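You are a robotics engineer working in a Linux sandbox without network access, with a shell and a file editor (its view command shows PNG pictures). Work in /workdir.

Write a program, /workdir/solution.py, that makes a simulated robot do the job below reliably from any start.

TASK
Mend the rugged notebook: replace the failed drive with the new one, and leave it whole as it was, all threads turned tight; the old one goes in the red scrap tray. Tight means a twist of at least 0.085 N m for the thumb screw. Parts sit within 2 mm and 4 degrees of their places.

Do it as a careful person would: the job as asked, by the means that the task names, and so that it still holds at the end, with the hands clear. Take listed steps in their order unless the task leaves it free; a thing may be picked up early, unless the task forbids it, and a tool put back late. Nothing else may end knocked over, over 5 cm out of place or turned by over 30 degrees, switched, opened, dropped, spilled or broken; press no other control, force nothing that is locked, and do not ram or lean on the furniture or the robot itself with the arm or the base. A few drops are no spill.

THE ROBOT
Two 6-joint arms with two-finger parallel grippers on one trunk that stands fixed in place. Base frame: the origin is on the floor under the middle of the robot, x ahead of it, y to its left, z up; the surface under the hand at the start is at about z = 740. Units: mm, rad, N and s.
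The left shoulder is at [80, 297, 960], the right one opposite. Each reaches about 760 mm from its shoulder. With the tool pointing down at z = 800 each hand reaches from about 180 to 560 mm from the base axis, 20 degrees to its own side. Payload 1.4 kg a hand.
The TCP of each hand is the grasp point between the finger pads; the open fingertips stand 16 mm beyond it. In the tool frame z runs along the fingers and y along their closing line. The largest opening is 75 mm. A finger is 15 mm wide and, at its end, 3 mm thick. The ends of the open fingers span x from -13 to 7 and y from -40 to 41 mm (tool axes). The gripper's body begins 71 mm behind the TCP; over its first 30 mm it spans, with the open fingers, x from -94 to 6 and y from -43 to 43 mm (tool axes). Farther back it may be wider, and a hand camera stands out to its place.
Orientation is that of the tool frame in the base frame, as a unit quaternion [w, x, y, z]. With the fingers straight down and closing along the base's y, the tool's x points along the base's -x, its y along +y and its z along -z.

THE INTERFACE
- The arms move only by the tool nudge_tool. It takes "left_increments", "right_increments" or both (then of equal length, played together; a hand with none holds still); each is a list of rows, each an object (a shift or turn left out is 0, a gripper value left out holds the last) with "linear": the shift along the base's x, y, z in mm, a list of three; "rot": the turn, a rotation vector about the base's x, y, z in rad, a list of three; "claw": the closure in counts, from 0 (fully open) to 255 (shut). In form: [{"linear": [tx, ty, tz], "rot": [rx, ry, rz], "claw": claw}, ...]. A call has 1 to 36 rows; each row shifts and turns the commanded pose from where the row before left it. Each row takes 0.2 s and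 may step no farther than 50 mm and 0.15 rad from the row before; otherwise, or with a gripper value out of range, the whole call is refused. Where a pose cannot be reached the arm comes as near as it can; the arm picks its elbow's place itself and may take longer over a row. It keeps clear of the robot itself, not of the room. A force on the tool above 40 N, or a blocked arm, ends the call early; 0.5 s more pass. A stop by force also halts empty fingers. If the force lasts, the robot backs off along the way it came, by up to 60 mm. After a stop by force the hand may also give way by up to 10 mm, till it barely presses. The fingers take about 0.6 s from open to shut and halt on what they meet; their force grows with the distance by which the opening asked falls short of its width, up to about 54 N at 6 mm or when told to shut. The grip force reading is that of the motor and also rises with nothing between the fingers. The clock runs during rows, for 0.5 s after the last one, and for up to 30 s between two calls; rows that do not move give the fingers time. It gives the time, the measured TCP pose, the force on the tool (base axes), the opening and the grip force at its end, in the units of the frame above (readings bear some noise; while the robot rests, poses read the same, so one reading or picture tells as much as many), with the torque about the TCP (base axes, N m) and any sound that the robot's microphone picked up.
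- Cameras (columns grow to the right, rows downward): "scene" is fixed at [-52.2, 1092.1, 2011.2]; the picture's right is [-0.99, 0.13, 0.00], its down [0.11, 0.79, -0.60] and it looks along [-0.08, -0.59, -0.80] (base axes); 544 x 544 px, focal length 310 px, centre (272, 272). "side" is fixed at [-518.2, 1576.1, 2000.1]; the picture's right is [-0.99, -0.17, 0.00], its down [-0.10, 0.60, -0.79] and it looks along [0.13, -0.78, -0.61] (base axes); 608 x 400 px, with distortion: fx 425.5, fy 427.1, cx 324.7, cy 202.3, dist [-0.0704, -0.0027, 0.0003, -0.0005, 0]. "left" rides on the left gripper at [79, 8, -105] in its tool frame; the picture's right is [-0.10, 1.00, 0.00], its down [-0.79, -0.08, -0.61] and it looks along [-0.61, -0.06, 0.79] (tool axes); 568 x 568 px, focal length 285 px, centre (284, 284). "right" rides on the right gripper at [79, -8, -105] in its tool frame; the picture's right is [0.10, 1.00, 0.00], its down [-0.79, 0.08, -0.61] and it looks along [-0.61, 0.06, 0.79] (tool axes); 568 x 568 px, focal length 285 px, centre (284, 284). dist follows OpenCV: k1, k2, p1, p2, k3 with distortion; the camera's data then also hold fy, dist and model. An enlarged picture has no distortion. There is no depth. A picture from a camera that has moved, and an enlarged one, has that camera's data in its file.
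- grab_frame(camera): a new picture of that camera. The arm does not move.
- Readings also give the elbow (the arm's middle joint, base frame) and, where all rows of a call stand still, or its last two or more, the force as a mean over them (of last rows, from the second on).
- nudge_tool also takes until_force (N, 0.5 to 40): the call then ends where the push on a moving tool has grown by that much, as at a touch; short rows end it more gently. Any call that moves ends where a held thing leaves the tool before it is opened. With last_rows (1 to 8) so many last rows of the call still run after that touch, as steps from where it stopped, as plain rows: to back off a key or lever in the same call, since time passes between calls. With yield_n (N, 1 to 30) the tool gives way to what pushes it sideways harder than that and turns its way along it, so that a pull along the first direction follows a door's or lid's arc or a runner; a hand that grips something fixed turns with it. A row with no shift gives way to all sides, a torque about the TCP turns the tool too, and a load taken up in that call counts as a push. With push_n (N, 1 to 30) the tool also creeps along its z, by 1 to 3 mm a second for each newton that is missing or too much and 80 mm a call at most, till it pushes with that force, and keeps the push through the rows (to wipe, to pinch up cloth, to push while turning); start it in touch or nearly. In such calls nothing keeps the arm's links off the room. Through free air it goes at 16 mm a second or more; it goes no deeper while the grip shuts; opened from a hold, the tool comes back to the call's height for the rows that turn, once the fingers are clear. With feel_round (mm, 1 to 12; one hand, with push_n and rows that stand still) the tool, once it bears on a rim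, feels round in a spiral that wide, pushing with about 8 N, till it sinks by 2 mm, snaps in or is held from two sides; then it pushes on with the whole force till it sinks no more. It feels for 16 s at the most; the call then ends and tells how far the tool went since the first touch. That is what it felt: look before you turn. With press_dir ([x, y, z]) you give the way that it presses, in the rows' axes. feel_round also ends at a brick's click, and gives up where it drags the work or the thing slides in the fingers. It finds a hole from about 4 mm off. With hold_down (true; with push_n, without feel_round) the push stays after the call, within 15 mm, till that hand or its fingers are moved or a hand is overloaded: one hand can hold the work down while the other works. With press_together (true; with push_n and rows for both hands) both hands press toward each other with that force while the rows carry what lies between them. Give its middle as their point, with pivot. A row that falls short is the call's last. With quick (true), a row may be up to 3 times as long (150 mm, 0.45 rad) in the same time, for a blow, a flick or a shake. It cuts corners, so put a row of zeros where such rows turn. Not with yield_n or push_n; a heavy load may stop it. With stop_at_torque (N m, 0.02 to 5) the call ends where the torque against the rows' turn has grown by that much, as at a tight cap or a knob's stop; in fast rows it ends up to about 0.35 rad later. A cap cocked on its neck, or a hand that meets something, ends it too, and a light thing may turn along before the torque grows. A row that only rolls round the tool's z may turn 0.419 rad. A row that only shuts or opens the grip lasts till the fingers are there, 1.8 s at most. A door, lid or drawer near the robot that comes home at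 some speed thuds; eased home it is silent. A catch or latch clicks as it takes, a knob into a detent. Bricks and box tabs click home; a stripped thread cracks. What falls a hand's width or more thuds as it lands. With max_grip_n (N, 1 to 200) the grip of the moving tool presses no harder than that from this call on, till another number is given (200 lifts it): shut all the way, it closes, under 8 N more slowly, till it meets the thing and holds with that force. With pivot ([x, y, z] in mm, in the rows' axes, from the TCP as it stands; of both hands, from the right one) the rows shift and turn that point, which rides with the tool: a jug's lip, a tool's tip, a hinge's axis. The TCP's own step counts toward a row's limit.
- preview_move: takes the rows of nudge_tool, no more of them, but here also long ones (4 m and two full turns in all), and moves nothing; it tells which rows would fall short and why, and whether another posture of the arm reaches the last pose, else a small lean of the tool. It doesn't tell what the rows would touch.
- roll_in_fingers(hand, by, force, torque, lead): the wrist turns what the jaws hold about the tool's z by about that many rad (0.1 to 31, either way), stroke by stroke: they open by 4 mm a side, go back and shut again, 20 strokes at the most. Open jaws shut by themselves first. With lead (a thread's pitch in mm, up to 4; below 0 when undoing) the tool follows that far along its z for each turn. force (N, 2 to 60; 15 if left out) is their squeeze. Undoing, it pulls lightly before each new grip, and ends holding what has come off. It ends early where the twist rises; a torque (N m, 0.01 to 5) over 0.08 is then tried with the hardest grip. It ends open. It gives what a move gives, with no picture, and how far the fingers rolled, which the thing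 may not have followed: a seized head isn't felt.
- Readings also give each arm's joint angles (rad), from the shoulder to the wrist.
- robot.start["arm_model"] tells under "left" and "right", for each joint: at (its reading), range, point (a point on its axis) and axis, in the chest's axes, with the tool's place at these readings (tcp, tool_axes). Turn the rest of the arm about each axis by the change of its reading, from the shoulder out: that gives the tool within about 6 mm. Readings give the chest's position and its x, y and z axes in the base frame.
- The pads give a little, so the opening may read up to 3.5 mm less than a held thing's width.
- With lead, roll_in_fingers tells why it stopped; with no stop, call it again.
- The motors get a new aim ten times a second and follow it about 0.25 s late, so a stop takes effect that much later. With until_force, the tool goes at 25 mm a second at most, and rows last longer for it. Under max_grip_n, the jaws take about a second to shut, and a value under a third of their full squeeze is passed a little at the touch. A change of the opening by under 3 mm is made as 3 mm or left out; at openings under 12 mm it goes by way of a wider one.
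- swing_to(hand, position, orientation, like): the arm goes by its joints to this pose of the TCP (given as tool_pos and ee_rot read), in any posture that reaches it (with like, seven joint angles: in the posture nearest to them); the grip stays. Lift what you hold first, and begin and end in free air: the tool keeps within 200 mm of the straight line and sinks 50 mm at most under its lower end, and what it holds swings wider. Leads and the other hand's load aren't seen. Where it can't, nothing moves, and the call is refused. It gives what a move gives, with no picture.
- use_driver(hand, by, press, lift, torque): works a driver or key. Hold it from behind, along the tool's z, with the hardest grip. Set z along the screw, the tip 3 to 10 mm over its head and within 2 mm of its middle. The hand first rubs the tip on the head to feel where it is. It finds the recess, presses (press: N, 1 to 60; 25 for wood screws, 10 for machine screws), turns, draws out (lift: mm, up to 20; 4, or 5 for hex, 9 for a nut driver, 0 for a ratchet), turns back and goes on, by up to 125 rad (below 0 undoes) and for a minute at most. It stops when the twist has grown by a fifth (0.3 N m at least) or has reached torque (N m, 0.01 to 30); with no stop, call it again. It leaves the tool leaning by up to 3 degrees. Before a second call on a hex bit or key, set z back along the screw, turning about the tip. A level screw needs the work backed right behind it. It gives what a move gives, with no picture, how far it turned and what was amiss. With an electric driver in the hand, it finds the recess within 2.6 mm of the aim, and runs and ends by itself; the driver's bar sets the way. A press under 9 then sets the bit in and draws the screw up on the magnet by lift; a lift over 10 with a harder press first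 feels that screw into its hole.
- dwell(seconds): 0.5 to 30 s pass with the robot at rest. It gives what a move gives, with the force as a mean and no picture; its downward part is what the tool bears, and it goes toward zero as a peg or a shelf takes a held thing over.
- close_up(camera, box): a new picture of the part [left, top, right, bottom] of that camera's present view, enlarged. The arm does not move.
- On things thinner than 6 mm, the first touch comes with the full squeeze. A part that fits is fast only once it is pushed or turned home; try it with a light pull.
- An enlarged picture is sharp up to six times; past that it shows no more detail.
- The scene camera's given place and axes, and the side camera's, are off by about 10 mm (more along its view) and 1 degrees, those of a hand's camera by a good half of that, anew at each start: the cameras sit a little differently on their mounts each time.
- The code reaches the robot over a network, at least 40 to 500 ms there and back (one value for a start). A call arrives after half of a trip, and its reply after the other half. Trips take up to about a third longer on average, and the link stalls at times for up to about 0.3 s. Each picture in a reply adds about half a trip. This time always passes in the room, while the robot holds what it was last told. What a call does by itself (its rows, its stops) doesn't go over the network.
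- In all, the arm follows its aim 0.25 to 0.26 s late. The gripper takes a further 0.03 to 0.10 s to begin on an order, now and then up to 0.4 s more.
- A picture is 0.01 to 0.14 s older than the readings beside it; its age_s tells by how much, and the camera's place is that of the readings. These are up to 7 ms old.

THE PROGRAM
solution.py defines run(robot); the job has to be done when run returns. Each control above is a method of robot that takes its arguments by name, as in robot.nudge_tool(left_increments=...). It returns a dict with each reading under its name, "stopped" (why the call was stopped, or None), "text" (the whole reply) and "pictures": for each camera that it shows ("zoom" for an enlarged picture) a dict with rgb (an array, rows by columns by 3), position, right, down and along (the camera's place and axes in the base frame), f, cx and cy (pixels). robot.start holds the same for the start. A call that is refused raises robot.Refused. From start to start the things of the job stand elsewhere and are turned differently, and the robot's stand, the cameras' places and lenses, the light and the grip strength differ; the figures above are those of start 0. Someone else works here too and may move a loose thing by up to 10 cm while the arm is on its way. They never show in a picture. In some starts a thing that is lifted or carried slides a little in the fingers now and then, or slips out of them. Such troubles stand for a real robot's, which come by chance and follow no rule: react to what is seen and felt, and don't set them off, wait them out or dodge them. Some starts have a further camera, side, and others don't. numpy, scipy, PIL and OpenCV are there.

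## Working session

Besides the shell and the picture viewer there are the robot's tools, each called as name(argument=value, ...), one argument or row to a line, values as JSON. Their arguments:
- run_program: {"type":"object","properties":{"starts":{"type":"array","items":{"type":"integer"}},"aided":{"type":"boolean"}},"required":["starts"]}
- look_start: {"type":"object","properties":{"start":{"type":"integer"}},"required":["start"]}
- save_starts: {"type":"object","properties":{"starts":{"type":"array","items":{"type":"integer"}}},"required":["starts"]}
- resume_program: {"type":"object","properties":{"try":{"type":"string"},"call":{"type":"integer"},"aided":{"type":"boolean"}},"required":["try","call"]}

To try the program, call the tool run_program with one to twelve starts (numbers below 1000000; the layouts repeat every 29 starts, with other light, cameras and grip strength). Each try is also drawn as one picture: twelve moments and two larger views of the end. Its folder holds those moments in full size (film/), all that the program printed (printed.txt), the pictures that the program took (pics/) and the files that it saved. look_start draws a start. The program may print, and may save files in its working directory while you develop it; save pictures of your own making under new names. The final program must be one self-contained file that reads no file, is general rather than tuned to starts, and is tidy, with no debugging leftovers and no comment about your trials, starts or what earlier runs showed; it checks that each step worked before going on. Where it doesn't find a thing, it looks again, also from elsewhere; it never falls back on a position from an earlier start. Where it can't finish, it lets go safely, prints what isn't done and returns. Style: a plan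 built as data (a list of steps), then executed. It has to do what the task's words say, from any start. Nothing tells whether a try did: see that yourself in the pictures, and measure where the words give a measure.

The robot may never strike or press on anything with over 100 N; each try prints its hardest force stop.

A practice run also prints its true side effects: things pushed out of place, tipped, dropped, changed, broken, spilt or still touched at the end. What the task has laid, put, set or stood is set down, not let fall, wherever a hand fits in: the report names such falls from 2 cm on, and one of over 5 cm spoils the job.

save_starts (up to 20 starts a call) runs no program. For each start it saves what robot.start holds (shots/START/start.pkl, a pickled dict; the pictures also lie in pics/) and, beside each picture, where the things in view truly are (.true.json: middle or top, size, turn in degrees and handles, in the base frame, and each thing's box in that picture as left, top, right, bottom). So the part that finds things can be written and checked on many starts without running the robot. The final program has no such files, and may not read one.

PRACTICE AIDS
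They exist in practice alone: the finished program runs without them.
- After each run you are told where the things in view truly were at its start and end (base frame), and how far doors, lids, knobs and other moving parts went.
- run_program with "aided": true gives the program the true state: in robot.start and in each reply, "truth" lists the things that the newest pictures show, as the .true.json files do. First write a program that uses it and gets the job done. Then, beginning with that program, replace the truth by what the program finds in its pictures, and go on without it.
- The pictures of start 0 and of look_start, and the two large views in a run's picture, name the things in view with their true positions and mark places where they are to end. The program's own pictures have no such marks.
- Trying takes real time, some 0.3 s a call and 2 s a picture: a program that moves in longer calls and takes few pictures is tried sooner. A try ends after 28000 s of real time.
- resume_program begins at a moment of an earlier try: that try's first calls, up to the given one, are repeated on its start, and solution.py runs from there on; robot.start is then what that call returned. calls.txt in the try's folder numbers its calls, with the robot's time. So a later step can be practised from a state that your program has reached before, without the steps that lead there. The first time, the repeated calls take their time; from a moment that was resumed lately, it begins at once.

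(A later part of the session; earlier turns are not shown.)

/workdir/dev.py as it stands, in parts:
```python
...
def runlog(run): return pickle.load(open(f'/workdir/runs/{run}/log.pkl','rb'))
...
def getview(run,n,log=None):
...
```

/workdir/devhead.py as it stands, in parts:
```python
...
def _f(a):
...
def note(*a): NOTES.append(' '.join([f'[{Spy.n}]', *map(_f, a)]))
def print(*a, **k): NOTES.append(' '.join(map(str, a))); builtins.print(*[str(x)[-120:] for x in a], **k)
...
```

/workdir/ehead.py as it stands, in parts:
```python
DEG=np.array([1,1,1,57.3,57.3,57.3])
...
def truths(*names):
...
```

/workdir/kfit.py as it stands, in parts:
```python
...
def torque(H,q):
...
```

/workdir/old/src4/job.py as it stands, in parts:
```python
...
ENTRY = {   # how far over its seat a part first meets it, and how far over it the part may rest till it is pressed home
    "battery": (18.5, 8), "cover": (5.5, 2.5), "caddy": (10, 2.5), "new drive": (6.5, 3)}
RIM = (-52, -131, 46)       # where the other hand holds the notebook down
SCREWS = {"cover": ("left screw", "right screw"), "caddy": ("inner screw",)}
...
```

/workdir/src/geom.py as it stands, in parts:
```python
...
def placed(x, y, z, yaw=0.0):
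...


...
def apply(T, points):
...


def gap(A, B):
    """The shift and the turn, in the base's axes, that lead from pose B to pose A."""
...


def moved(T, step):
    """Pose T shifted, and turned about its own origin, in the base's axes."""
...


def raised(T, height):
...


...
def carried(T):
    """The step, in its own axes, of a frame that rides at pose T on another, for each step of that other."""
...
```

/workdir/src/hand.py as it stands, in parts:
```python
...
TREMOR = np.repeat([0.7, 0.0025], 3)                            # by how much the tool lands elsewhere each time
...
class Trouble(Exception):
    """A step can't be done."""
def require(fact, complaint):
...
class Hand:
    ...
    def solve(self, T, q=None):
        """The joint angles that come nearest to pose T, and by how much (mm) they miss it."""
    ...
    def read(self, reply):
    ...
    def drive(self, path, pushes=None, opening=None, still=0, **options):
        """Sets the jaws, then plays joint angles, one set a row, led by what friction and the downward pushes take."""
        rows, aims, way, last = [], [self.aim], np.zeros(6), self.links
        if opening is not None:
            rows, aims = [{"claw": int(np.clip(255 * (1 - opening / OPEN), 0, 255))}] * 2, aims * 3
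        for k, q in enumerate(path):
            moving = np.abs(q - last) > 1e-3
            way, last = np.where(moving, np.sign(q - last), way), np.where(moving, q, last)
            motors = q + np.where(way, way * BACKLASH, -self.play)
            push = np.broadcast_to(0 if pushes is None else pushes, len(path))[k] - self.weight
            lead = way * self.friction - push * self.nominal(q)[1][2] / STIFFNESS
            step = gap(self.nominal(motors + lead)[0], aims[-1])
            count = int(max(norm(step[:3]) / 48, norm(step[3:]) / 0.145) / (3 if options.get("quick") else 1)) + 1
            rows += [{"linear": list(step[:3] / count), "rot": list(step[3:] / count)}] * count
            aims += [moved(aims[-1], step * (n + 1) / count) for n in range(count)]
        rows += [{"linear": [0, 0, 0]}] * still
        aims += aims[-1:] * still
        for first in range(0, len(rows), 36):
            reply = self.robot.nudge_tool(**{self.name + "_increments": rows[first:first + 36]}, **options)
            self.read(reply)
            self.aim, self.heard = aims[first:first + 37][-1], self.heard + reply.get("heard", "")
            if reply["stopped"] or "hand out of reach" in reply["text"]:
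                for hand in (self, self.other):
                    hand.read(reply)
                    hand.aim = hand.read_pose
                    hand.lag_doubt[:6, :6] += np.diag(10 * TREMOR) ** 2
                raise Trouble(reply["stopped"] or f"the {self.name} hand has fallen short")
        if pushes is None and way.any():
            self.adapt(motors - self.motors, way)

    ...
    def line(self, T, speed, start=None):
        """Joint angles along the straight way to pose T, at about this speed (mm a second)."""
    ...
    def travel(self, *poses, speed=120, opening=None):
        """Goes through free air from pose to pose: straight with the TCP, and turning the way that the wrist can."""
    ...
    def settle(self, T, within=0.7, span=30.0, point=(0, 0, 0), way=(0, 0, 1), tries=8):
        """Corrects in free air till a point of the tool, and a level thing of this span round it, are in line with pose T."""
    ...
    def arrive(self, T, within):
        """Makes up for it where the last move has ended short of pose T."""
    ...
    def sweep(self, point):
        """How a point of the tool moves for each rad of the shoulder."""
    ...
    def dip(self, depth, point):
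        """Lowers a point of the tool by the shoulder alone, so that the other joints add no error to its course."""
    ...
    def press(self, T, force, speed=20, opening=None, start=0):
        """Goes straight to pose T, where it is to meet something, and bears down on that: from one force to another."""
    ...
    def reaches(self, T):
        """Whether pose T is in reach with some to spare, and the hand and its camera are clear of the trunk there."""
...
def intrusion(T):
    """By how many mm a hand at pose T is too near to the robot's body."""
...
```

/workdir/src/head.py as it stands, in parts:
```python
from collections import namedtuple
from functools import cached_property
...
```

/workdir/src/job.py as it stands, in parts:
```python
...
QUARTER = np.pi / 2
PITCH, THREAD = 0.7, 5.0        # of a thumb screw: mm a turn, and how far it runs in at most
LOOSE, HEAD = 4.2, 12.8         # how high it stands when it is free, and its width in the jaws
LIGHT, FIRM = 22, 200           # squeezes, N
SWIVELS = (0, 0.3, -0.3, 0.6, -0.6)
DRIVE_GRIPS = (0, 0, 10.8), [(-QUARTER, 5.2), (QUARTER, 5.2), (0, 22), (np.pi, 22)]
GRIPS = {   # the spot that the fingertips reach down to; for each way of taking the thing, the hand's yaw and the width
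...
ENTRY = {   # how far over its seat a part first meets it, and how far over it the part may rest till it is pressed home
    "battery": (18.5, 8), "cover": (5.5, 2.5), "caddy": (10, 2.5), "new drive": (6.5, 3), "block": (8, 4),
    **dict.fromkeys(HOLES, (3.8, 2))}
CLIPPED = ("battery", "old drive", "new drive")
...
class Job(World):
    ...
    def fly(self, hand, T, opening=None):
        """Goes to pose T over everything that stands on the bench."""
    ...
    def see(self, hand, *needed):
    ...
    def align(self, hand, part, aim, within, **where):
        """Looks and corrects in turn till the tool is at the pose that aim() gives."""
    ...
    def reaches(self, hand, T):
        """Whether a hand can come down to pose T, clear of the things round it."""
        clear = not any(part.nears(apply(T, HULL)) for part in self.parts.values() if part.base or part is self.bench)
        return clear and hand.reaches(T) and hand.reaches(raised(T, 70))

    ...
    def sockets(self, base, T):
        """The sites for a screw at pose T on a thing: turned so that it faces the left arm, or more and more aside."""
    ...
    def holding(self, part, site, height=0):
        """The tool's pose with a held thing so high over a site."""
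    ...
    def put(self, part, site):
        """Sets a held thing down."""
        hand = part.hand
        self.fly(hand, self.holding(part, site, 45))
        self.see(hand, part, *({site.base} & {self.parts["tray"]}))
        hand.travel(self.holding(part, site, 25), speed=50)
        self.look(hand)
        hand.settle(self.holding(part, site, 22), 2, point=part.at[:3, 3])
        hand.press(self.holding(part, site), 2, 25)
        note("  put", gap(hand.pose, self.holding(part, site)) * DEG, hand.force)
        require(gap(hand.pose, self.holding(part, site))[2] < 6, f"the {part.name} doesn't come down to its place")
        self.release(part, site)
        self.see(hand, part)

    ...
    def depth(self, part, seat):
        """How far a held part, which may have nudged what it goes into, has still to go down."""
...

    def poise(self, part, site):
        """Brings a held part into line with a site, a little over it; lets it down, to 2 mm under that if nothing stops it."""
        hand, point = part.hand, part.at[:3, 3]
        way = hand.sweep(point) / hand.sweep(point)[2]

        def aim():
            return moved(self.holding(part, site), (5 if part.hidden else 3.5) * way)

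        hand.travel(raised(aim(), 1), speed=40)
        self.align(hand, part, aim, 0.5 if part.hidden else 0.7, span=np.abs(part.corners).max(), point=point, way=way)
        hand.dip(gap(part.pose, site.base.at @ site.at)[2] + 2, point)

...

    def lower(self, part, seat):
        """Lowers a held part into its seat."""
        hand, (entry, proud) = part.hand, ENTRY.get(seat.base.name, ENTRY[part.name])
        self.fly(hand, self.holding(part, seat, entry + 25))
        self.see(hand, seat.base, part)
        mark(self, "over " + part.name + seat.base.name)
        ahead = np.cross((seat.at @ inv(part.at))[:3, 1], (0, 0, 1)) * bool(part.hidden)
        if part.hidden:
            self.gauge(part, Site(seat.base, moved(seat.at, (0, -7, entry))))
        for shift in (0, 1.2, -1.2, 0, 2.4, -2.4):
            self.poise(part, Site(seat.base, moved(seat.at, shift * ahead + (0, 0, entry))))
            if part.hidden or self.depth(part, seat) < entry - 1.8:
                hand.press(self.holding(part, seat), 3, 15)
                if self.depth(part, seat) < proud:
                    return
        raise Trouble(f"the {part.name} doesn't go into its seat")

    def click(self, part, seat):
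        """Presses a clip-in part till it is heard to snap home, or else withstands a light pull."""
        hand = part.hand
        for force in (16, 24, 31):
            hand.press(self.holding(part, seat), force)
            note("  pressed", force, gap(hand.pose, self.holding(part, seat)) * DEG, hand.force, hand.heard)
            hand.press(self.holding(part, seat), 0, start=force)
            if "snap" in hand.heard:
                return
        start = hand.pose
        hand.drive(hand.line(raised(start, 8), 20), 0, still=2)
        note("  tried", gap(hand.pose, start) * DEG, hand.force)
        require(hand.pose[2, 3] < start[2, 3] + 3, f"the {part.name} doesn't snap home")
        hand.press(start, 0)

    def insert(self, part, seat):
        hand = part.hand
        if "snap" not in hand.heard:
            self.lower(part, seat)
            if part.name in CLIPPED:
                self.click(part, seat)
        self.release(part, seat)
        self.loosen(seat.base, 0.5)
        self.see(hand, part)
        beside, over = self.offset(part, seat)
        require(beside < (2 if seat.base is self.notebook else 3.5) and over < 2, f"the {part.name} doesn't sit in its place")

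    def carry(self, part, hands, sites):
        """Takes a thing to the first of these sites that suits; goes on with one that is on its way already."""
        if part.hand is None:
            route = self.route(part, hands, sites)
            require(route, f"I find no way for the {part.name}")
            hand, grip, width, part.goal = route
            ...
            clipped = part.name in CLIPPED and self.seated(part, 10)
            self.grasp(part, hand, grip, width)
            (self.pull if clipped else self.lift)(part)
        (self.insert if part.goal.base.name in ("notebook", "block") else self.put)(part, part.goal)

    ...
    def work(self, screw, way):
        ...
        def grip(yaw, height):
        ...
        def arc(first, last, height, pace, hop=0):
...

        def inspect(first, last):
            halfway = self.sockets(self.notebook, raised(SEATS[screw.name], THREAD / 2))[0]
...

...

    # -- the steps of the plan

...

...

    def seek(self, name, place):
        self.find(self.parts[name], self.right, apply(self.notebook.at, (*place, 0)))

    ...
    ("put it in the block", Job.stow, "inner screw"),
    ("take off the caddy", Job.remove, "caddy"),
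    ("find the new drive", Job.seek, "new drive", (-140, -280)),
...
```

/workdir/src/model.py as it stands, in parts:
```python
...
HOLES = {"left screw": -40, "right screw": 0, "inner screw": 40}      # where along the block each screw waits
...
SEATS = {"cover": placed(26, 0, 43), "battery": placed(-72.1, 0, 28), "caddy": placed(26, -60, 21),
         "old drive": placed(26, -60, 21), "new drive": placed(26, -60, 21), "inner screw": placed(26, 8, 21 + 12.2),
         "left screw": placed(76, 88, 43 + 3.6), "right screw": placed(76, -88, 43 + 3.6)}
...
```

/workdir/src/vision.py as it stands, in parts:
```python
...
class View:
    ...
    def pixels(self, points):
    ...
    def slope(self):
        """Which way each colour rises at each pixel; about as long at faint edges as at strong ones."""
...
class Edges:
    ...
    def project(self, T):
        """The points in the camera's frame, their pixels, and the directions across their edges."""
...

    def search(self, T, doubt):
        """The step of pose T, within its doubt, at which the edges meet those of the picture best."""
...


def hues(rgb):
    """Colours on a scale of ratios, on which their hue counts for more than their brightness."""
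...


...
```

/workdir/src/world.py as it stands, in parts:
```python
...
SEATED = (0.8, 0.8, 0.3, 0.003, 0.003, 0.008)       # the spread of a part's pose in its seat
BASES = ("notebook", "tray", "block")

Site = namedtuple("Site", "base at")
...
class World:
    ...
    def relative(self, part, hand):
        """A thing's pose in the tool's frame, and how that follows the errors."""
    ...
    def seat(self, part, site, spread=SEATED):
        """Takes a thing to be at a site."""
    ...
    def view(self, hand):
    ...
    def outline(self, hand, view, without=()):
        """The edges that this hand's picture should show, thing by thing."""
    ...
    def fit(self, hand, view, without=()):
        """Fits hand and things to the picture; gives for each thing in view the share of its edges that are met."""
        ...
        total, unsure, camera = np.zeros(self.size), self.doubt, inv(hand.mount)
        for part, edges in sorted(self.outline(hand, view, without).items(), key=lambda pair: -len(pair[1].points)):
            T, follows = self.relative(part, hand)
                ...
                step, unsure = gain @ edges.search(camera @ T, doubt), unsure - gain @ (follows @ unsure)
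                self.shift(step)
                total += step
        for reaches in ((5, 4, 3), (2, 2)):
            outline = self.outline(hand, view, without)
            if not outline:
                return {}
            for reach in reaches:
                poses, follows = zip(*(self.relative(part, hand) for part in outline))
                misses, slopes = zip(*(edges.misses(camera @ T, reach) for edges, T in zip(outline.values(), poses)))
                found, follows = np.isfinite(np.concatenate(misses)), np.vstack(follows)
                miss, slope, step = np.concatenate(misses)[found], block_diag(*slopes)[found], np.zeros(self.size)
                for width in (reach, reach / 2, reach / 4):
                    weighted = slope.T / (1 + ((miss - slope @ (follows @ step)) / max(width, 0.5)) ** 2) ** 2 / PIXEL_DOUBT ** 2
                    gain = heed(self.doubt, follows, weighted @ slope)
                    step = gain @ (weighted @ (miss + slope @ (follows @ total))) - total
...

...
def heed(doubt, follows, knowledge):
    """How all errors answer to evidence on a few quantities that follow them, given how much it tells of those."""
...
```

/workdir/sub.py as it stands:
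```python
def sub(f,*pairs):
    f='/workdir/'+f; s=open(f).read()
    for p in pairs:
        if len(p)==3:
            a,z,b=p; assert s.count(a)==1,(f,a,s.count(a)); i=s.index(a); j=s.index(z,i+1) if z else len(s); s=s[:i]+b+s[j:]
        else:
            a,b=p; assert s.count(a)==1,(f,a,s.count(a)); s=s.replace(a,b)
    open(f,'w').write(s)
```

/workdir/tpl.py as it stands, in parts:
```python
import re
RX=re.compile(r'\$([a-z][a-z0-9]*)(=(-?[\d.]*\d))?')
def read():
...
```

View /tmp/a.png

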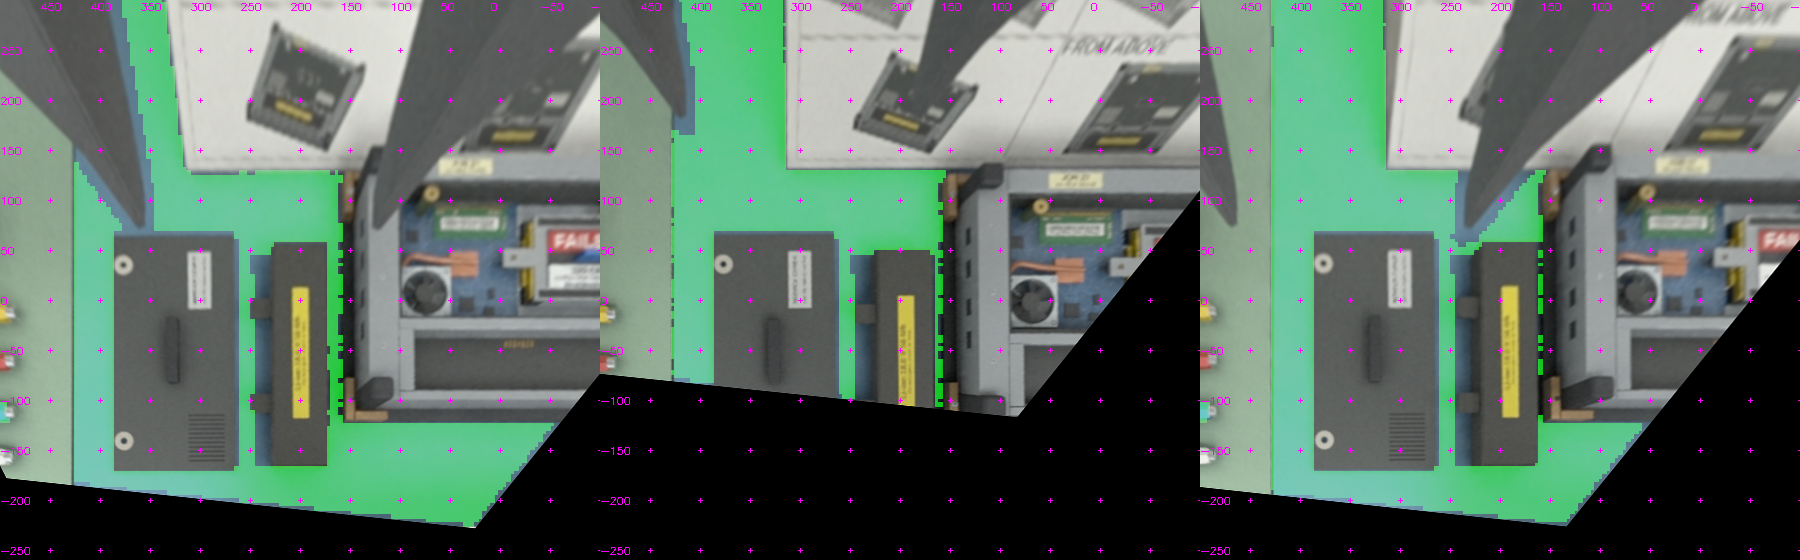

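```bash
cd /workdir && cat > /tmp/ed.py <<'E'
from sub import sub
sub('src/head.py',("from collections import","import re\nfrom collections import"))
sub('src/vision.py',
("    def search(self, T, doubt):","def hues(",
'''
def search(view, group, T, doubt):
    """The step of pose T, within its doubt, at which the picture best meets the edges of things that ride on T."""
    points = np.concatenate([apply(on, edges.points) for edges, on in group])
    wanted = np.concatenate([edges.change[:, :, None] * edges.project(T @ on)[2][:, None, :] for edges, on in group])
    points, wanted = (rows[::max(len(rows) // 200, 1)] for rows in (points, wanted))
    chance, root = np.random.default_rng(0), np.linalg.cholesky(doubt + 1e-10 * np.eye(6))
    best = np.zeros((1, 6))
    for width, count, kept in ((1.2, 2000, 40), (0.5, 2000, 20), (0.3, 1200, 10), (0.15, 800, 4), (0.07, 400, 1)):
        tried = np.r_[best, best[chance.integers(len(best), size=count)] + width * chance.normal(size=(count, 6))]
        steps = tried @ root.T
        at = points @ Rotation.from_rotvec(steps[:, 3:]).as_matrix().transpose(0, 2, 1) + steps[:, None, :3]
        at = np.clip(np.round(view.pixels(apply(T, at))), 0, view.size - 1).astype(int)
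        score = (np.maximum((view.slope[at[..., 1], at[..., 0]] * wanted).sum((2, 3)), 0) ** 2).mean(1)
        best = tried[np.argsort(0.001 * (tried ** 2).sum(1) - score)[:kept]]
    return root @ best[0]


'''))
sub('src/world.py',
('''        for part, edges in sorted(self.outline(''','''                self.shift(step)
''','''        outline = self.outline(hand, view, without)
        groups = {part: [(outline[other], inv(part.at) @ other.at) for other in outline if part in (other, other.base)]
                  for part in outline}
        for part in sorted(groups, key=lambda part: -sum(len(edges.points) for edges, _ in groups[part])):
            T, follows = self.relative(part, hand)
            slopes = np.vstack([edges.slopes(camera @ T @ on) @ carried(on) for edges, on in groups[part]])
            doubt, knowledge = follows @ unsure @ follows.T, 10 * slopes.T @ slopes / len(slopes)
            if np.trace(knowledge @ doubt) > 40:
                gain = heed(unsure, follows, knowledge) @ knowledge
                step, unsure = gain @ search(view, groups[part], camera @ T, doubt), unsure - gain @ (follows @ unsure)
'''),
('BASES = ("notebook", "tray", "block")','BASES = ("notebook", "tray", "block", "cover")'))
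sub('src/hand.py',
('''            if reply["stopped"] or "hand out of reach" in reply["text"]:''','''        if pushes is None''',
'''            short = [float(mm) for mm in re.findall(r"short by ([\\d.]+\\d) mm", reply["text"])]
            if short:
                self.lag_doubt[:6, :6] += np.diag(10 * TREMOR) ** 2
            if reply["stopped"] or max(short, default=0) > 4:
                for hand in (self, self.other):
                    hand.read(reply)
                    hand.aim = hand.read_pose
                    hand.lag_doubt[:6, :6] += np.diag(10 * TREMOR) ** 2
                raise Trouble(reply["stopped"] or f"the {self.name} hand has fallen short")
'''))
sub('src/job.py',
("hand.reaches(T) and hand.reaches(raised(T, 70))","hand.reaches(T) and hand.solve(raised(T, 65))[1] < 4.5 and intrusion(raised(T, 65)) <= 0"),
('*({site.base} & {self.parts["tray"]})','*({site.base} - {self.bench})'),
('''    def poise(self''','''    def click(self''',
'''    def lower(self, part, seat):
        """Lowers a held part into its seat."""
        hand, (entry, proud) = part.hand, ENTRY[part.name]
        self.fly(hand, self.holding(part, seat, entry + 25))
        self.see(hand, seat.base, part)
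        for _ in range(6):
            hand.travel(self.holding(part, seat, entry + 4), speed=40)
            self.align(hand, part, lambda: self.holding(part, seat, entry + 3), 0.7,
                       span=np.abs(part.corners).max(), point=part.at[:3, 3])
            hand.press(self.holding(part, seat, entry - 4), 1, 15)
            if self.depth(part, seat) < entry - 1.5:
                hand.press(self.holding(part, seat), 3, 15)
                if self.depth(part, seat) < proud:
                    return
        raise Trouble(f"the {part.name} doesn't go into its seat")

    def probe(self, screw, site, depth):
        """Lets a held screw down onto a site, and so much deeper if it can; tells how far it still had to go."""
        hand, point, end = screw.hand, screw.at[:3, 3], Site(site.base, raised(site.at, -depth))
        way = hand.sweep(point) / hand.sweep(point)[2]
        hand.travel(moved(self.holding(screw, site), 6 * way), speed=40)
        self.align(hand, screw, lambda: moved(self.holding(screw, site), 5 * way), 0.5, span=7, point=point, way=way)
        hand.dip(gap(screw.pose, site.base.at @ site.at)[2] + 2, point)
        hand.press(self.holding(screw, end), 3, 15)
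        return self.depth(screw, end)

    def plant(self, screw, seat):
        """Sticks a held screw into a hole. A touch beside that first tells how far it stands out of the fingers."""
        hand, entry = screw.hand, ENTRY[seat.base.name]
        self.fly(hand, self.holding(screw, seat, entry + 25))
        self.see(hand, seat.base)
        height = self.probe(screw, Site(seat.base, moved(seat.at, (0, -7, entry))), 0)
        require(abs(height) < 6, f"the {screw.name} doesn't stand upright in the fingers")
        screw.at = inv(hand.pose) @ raised(screw.pose, -height)
        ahead = np.cross((seat.at @ inv(screw.at))[:3, 1], (0, 0, 1))
        for shift in (0, 1.2, -1.2, 0, 2.4, -2.4):
            if self.probe(screw, Site(seat.base, moved(seat.at, shift * ahead + (0, 0, entry))), entry) < entry / 2:
                return
        raise Trouble(f"the {screw.name} doesn't go into its hole")

'''),
('''"new drive": (6.5, 3), "block": (8, 4),
    **dict.fromkeys(HOLES, (3.8, 2))}''','''"new drive": (6.5, 3)}
SINK = {"block": 8, "notebook": 3.8}    # how far a loose screw sinks into a hole'''),
("hand, entry = screw.hand, ENTRY[seat.base.name]","hand, entry = screw.hand, SINK[seat.base.name]"),
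('''            self.lower(part, seat)
''','''            (self.plant if part.name in HOLES else self.lower)(part, seat)
'''),
('part.goal.base.name in ("notebook", "block")','part.goal.base.name in SINK'),
('''        def inspect(first, last):''','''    # -- the steps''',
'''        def inspect(first, *others):
            halfway = self.sockets(self.notebook, raised(SEATS[screw.name], THREAD / 2))[0]
            self.seat(screw, halfway, (0.7, 0.7, 3, 0.05, 0.05, 0.01))
            hand.travel(grip(first, 24), opening=50)
            for last, yaw in zip((first, *others), others):
                self.see(hand, self.notebook)
                hand.drive(arc(last, yaw, 24, 0.28), still=3, quick=True)
            self.see(hand, screw)
            note("  screw", gap(screw.at, self.notebook.at @ SEATS[screw.name]) * DEG, truths())
            return (inv(self.notebook.at @ SEATS[screw.name]) @ screw.at)[2, 3]

        def turn(height, squeeze, share=1.0):
            quick, last = bool(0.3 < height < THREAD - 1.2), begin + share * (end - begin)
            hand.arrive(grip(begin, height), 2.8)
            hand.drive(arc(begin, last, height, 0.28 if quick else 0.14), 2.5, 0, still=1, max_grip_n=squeeze, quick=quick)
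            width, twist = hand.opening, hand.torque[2]
            note("  turn" if way > 0 else "  screwed", height, squeeze, width, twist, gap(hand.pose, grip(last, height))[:3])
            require(abs(width - HEAD) < 2, f"the fingers have missed the {screw.name}")
            hand.drive(arc(last, begin, height, 0.28, 3), opening=26, still=1, quick=True)
            note("     back", gap(hand.pose, grip(begin, height))[:3])
            return twist

        self.fly(hand, grip(end, 24))
        height = np.clip(inspect(end, (begin + end) / 2, begin) * (1 if way > 0 else 1.4), 0, THREAD)
        strokes = int(((THREAD - height if way > 0 else height) / PITCH + 0.3) * 2 * np.pi / abs(end - begin)) + 1
        hand.settle(grip(begin, 20), 1.2)
        hand.drive(hand.line(grip(begin, height), 30), opening=26, still=1)
        if way > 0:
            turn(height, FIRM, 0.6)
        for _ in range(strokes):
            height = np.clip(height + (end - begin) / 2 / np.pi * PITCH, 0, THREAD)
            turn(height, LIGHT)
        if way < 0:
            hard = (share for share in (0.6, 0.7, 0.8) * 4 if turn(0, FIRM, share) > TIGHT)
            require(next(hard, None) and next(hard, None), f"the {screw.name} doesn't get tight")
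        hand.drive(hand.line(grip(begin, 24), 50), still=1)
        height = inspect(begin, end)
        require(height > THREAD / 2 if way > 0 else height < 1.5, f"the {screw.name} hasn't run its whole way")

'''),
("LIGHT, FIRM = 22, 200           # squeezes, N\n","LIGHT, FIRM = 22, 200           # squeezes, N\nTIGHT = 0.085 + 0.07            # N m: the twist that is asked for, and the wrist's friction\n"),
('''    def seek(self''','''    def stack(self, name, other):
        spots = [placed(0, y, 3.6, yaw) for yaw in (-QUARTER, 0, QUARTER, np.pi) for y in (75, -75)]
        self.carry(self.parts[name], [self.left], [Site(self.parts[other], T) for T in spots])

    def seek(self'''),
('("take off the caddy", Job.remove, "caddy")','("take off the caddy and lay it on the cover", Job.stack, "caddy", "cover")'))
E
python /tmp/ed.py && cat > /tmp/q.py <<'E'
exec(open('dev.py').read())
run='040_start20'; L=runlog(run)
for n in (1004,1006,144,157,59,142,61,15,17):
    job,hand,v=getview(run,n,L); t=time.time(); b=hand.pose; print(n,_f(job.fit(hand,v)),gap(hand.pose,b),round(time.time()-t,2))
E
python /tmp/q.py; grep -B8 -A8 "see the new drive" runs/040_start20/notes.txt | cut -c1-170
```

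```text
1004 notebook:0.66 cover:0.81 old drive:0.70 tray:0.15 block:0.72 right screw:0.65 [ 2.06 -5.86 -7.02  0.01  0.02 -0.  ] 0.62
1006 notebook:0.79 cover:0.88 tray:0.13 left screw:0.98 right screw:0.49 [ 6.92  0.49 -6.62  0.    0.02 -0.01] 0.49
144 notebook:0.71 cover:0.84 block:0.78 left screw:0.81 right screw:0.93 [  6.63 -12.69  -2.8    0.     0.01   0.01] 0.35
157 notebook:0.86 cover:0.85 block:0.70 left screw:0.69 right screw:0.90 [ 1.74 -8.1  -2.98  0.01  0.04 -0.  ] 0.42
59 notebook:0.66 cover:0.89 battery:0.97 left screw:0.88 [ 5.45 -5.69 -7.45 -0.01  0.01 -0.01] 0.37
142 notebook:0.66 cover:0.91 right screw:0.87 [ 6.63 -2.71 -4.76 -0.01  0.   -0.01] 0.4
61 notebook:0.81 cover:0.90 left screw:0.96 right screw:1.00 [ 9.55 -0.77 -0.68 -0.01  0.01  0.01] 0.47
15 notebook:0.90 cover:1.00 battery:0.93 left screw:0.88 [ 0.13 -0.64 -5.45 -0.01 -0.   -0.03] 0.52
17 notebook:0.80 cover:0.92 battery:0.93 left screw:0.95 [ 4.27 -3.79  2.97  0.01 -0.07  0.  ] 0.43
[486]   without notebook:0.71 caddy:0.55 new drive:0.75 tray:0.55 block:1.00 right screw:1.00 inner screw:0.95
[488] look notebook:0.65 new drive:0.73 tray:0.50 block:1.00 right screw:1.00 inner screw:0.91
[489]   put [-0.46 -0.47  0.07 -0.06  0.05 -0.01] [0.17 0.53 2.38]
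[494] look notebook:0.68 old drive:0.72 new drive:0.92 tray:0.55 block:0.94 left screw:0.98 right screw:0.96
[494] route new drive left 22 0.35 notebook [ 26. -60.  21.] 0.00
[497] look notebook:0.85 old drive:0.00 new drive:0.01 tray:0.01 block:0.08 left screw:0.13 right screw:0.09 inner screw:0.29
[497]   loosened new drive:0.12 tray:0.81 block:0.84 left screw:0.81 right screw:0.82 inner screw:0.93
[497]   without notebook:0.92
I don't see the new drive where it should be
[497] == mark trouble497
[499] guess new drive 0.66 [ 326.06 -174.21  740.  ] -1.57 notebook:0.28 old drive:0.07 new drive:0.87 tray:0.71 block:0.99 left screw:1.00 right screw:1.00 inner screw:1
[499] guess new drive 0.39 [220.88 -18.65 740.  ] 1.99 notebook:0.29 old drive:0.07 new drive:0.02 tray:0.71 block:0.99 left screw:1.00 right screw:1.00 inner screw:1.00 
[499] guess new drive 0.35 [ 266.9  -264.05  740.  ] 0.63 notebook:0.29 old drive:0.07 new drive:0.03 tray:0.71 block:0.99 left screw:1.00 right screw:1.00 inner screw:1.
[499] guess new drive 0.34 [229.65 -18.65 740.  ] 2.41 notebook:0.29 old drive:0.07 new drive:0.04 tray:0.71 block:1.00 left screw:1.00 right screw:1.00 inner screw:1.00 
[499] route new drive left 22 0.35 notebook [ 26. -60.  21.] 0.00
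[501] look new drive:0.88 block:1.00 right screw:0.66 inner screw:0.82
[503] look new drive:0.84 block:1.00 right screw:0.73 inner screw:0.82
```

```bash
cd /workdir && ls && wc -l src/*.py
```

```text
an.py
an2.py
ba.py
build.py
crop.py
dev.py
devhead.py
dips.py
e.py
ehead.py
ev.sh
exp_head.py
fr.py
kfit.py
kfit2.py
kfit3.py
kin.py
kseq.py
lagrep.py
lagview.py
lay.py
m1.py
meas
meas.py
model.tpl
mont.py
offl.py
old
pics
plot.py
rep.sh
runs
scr.py
shares.py
shots
show.py
solution.py
src
start0
sub.py
summ.py
tl.py
tpl.py
   56 src/geom.py
  263 src/hand.py
   13 src/head.py
  551 src/job.py
   97 src/model.py
  233 src/vision.py
  260 src/world.py
 1473 total
```

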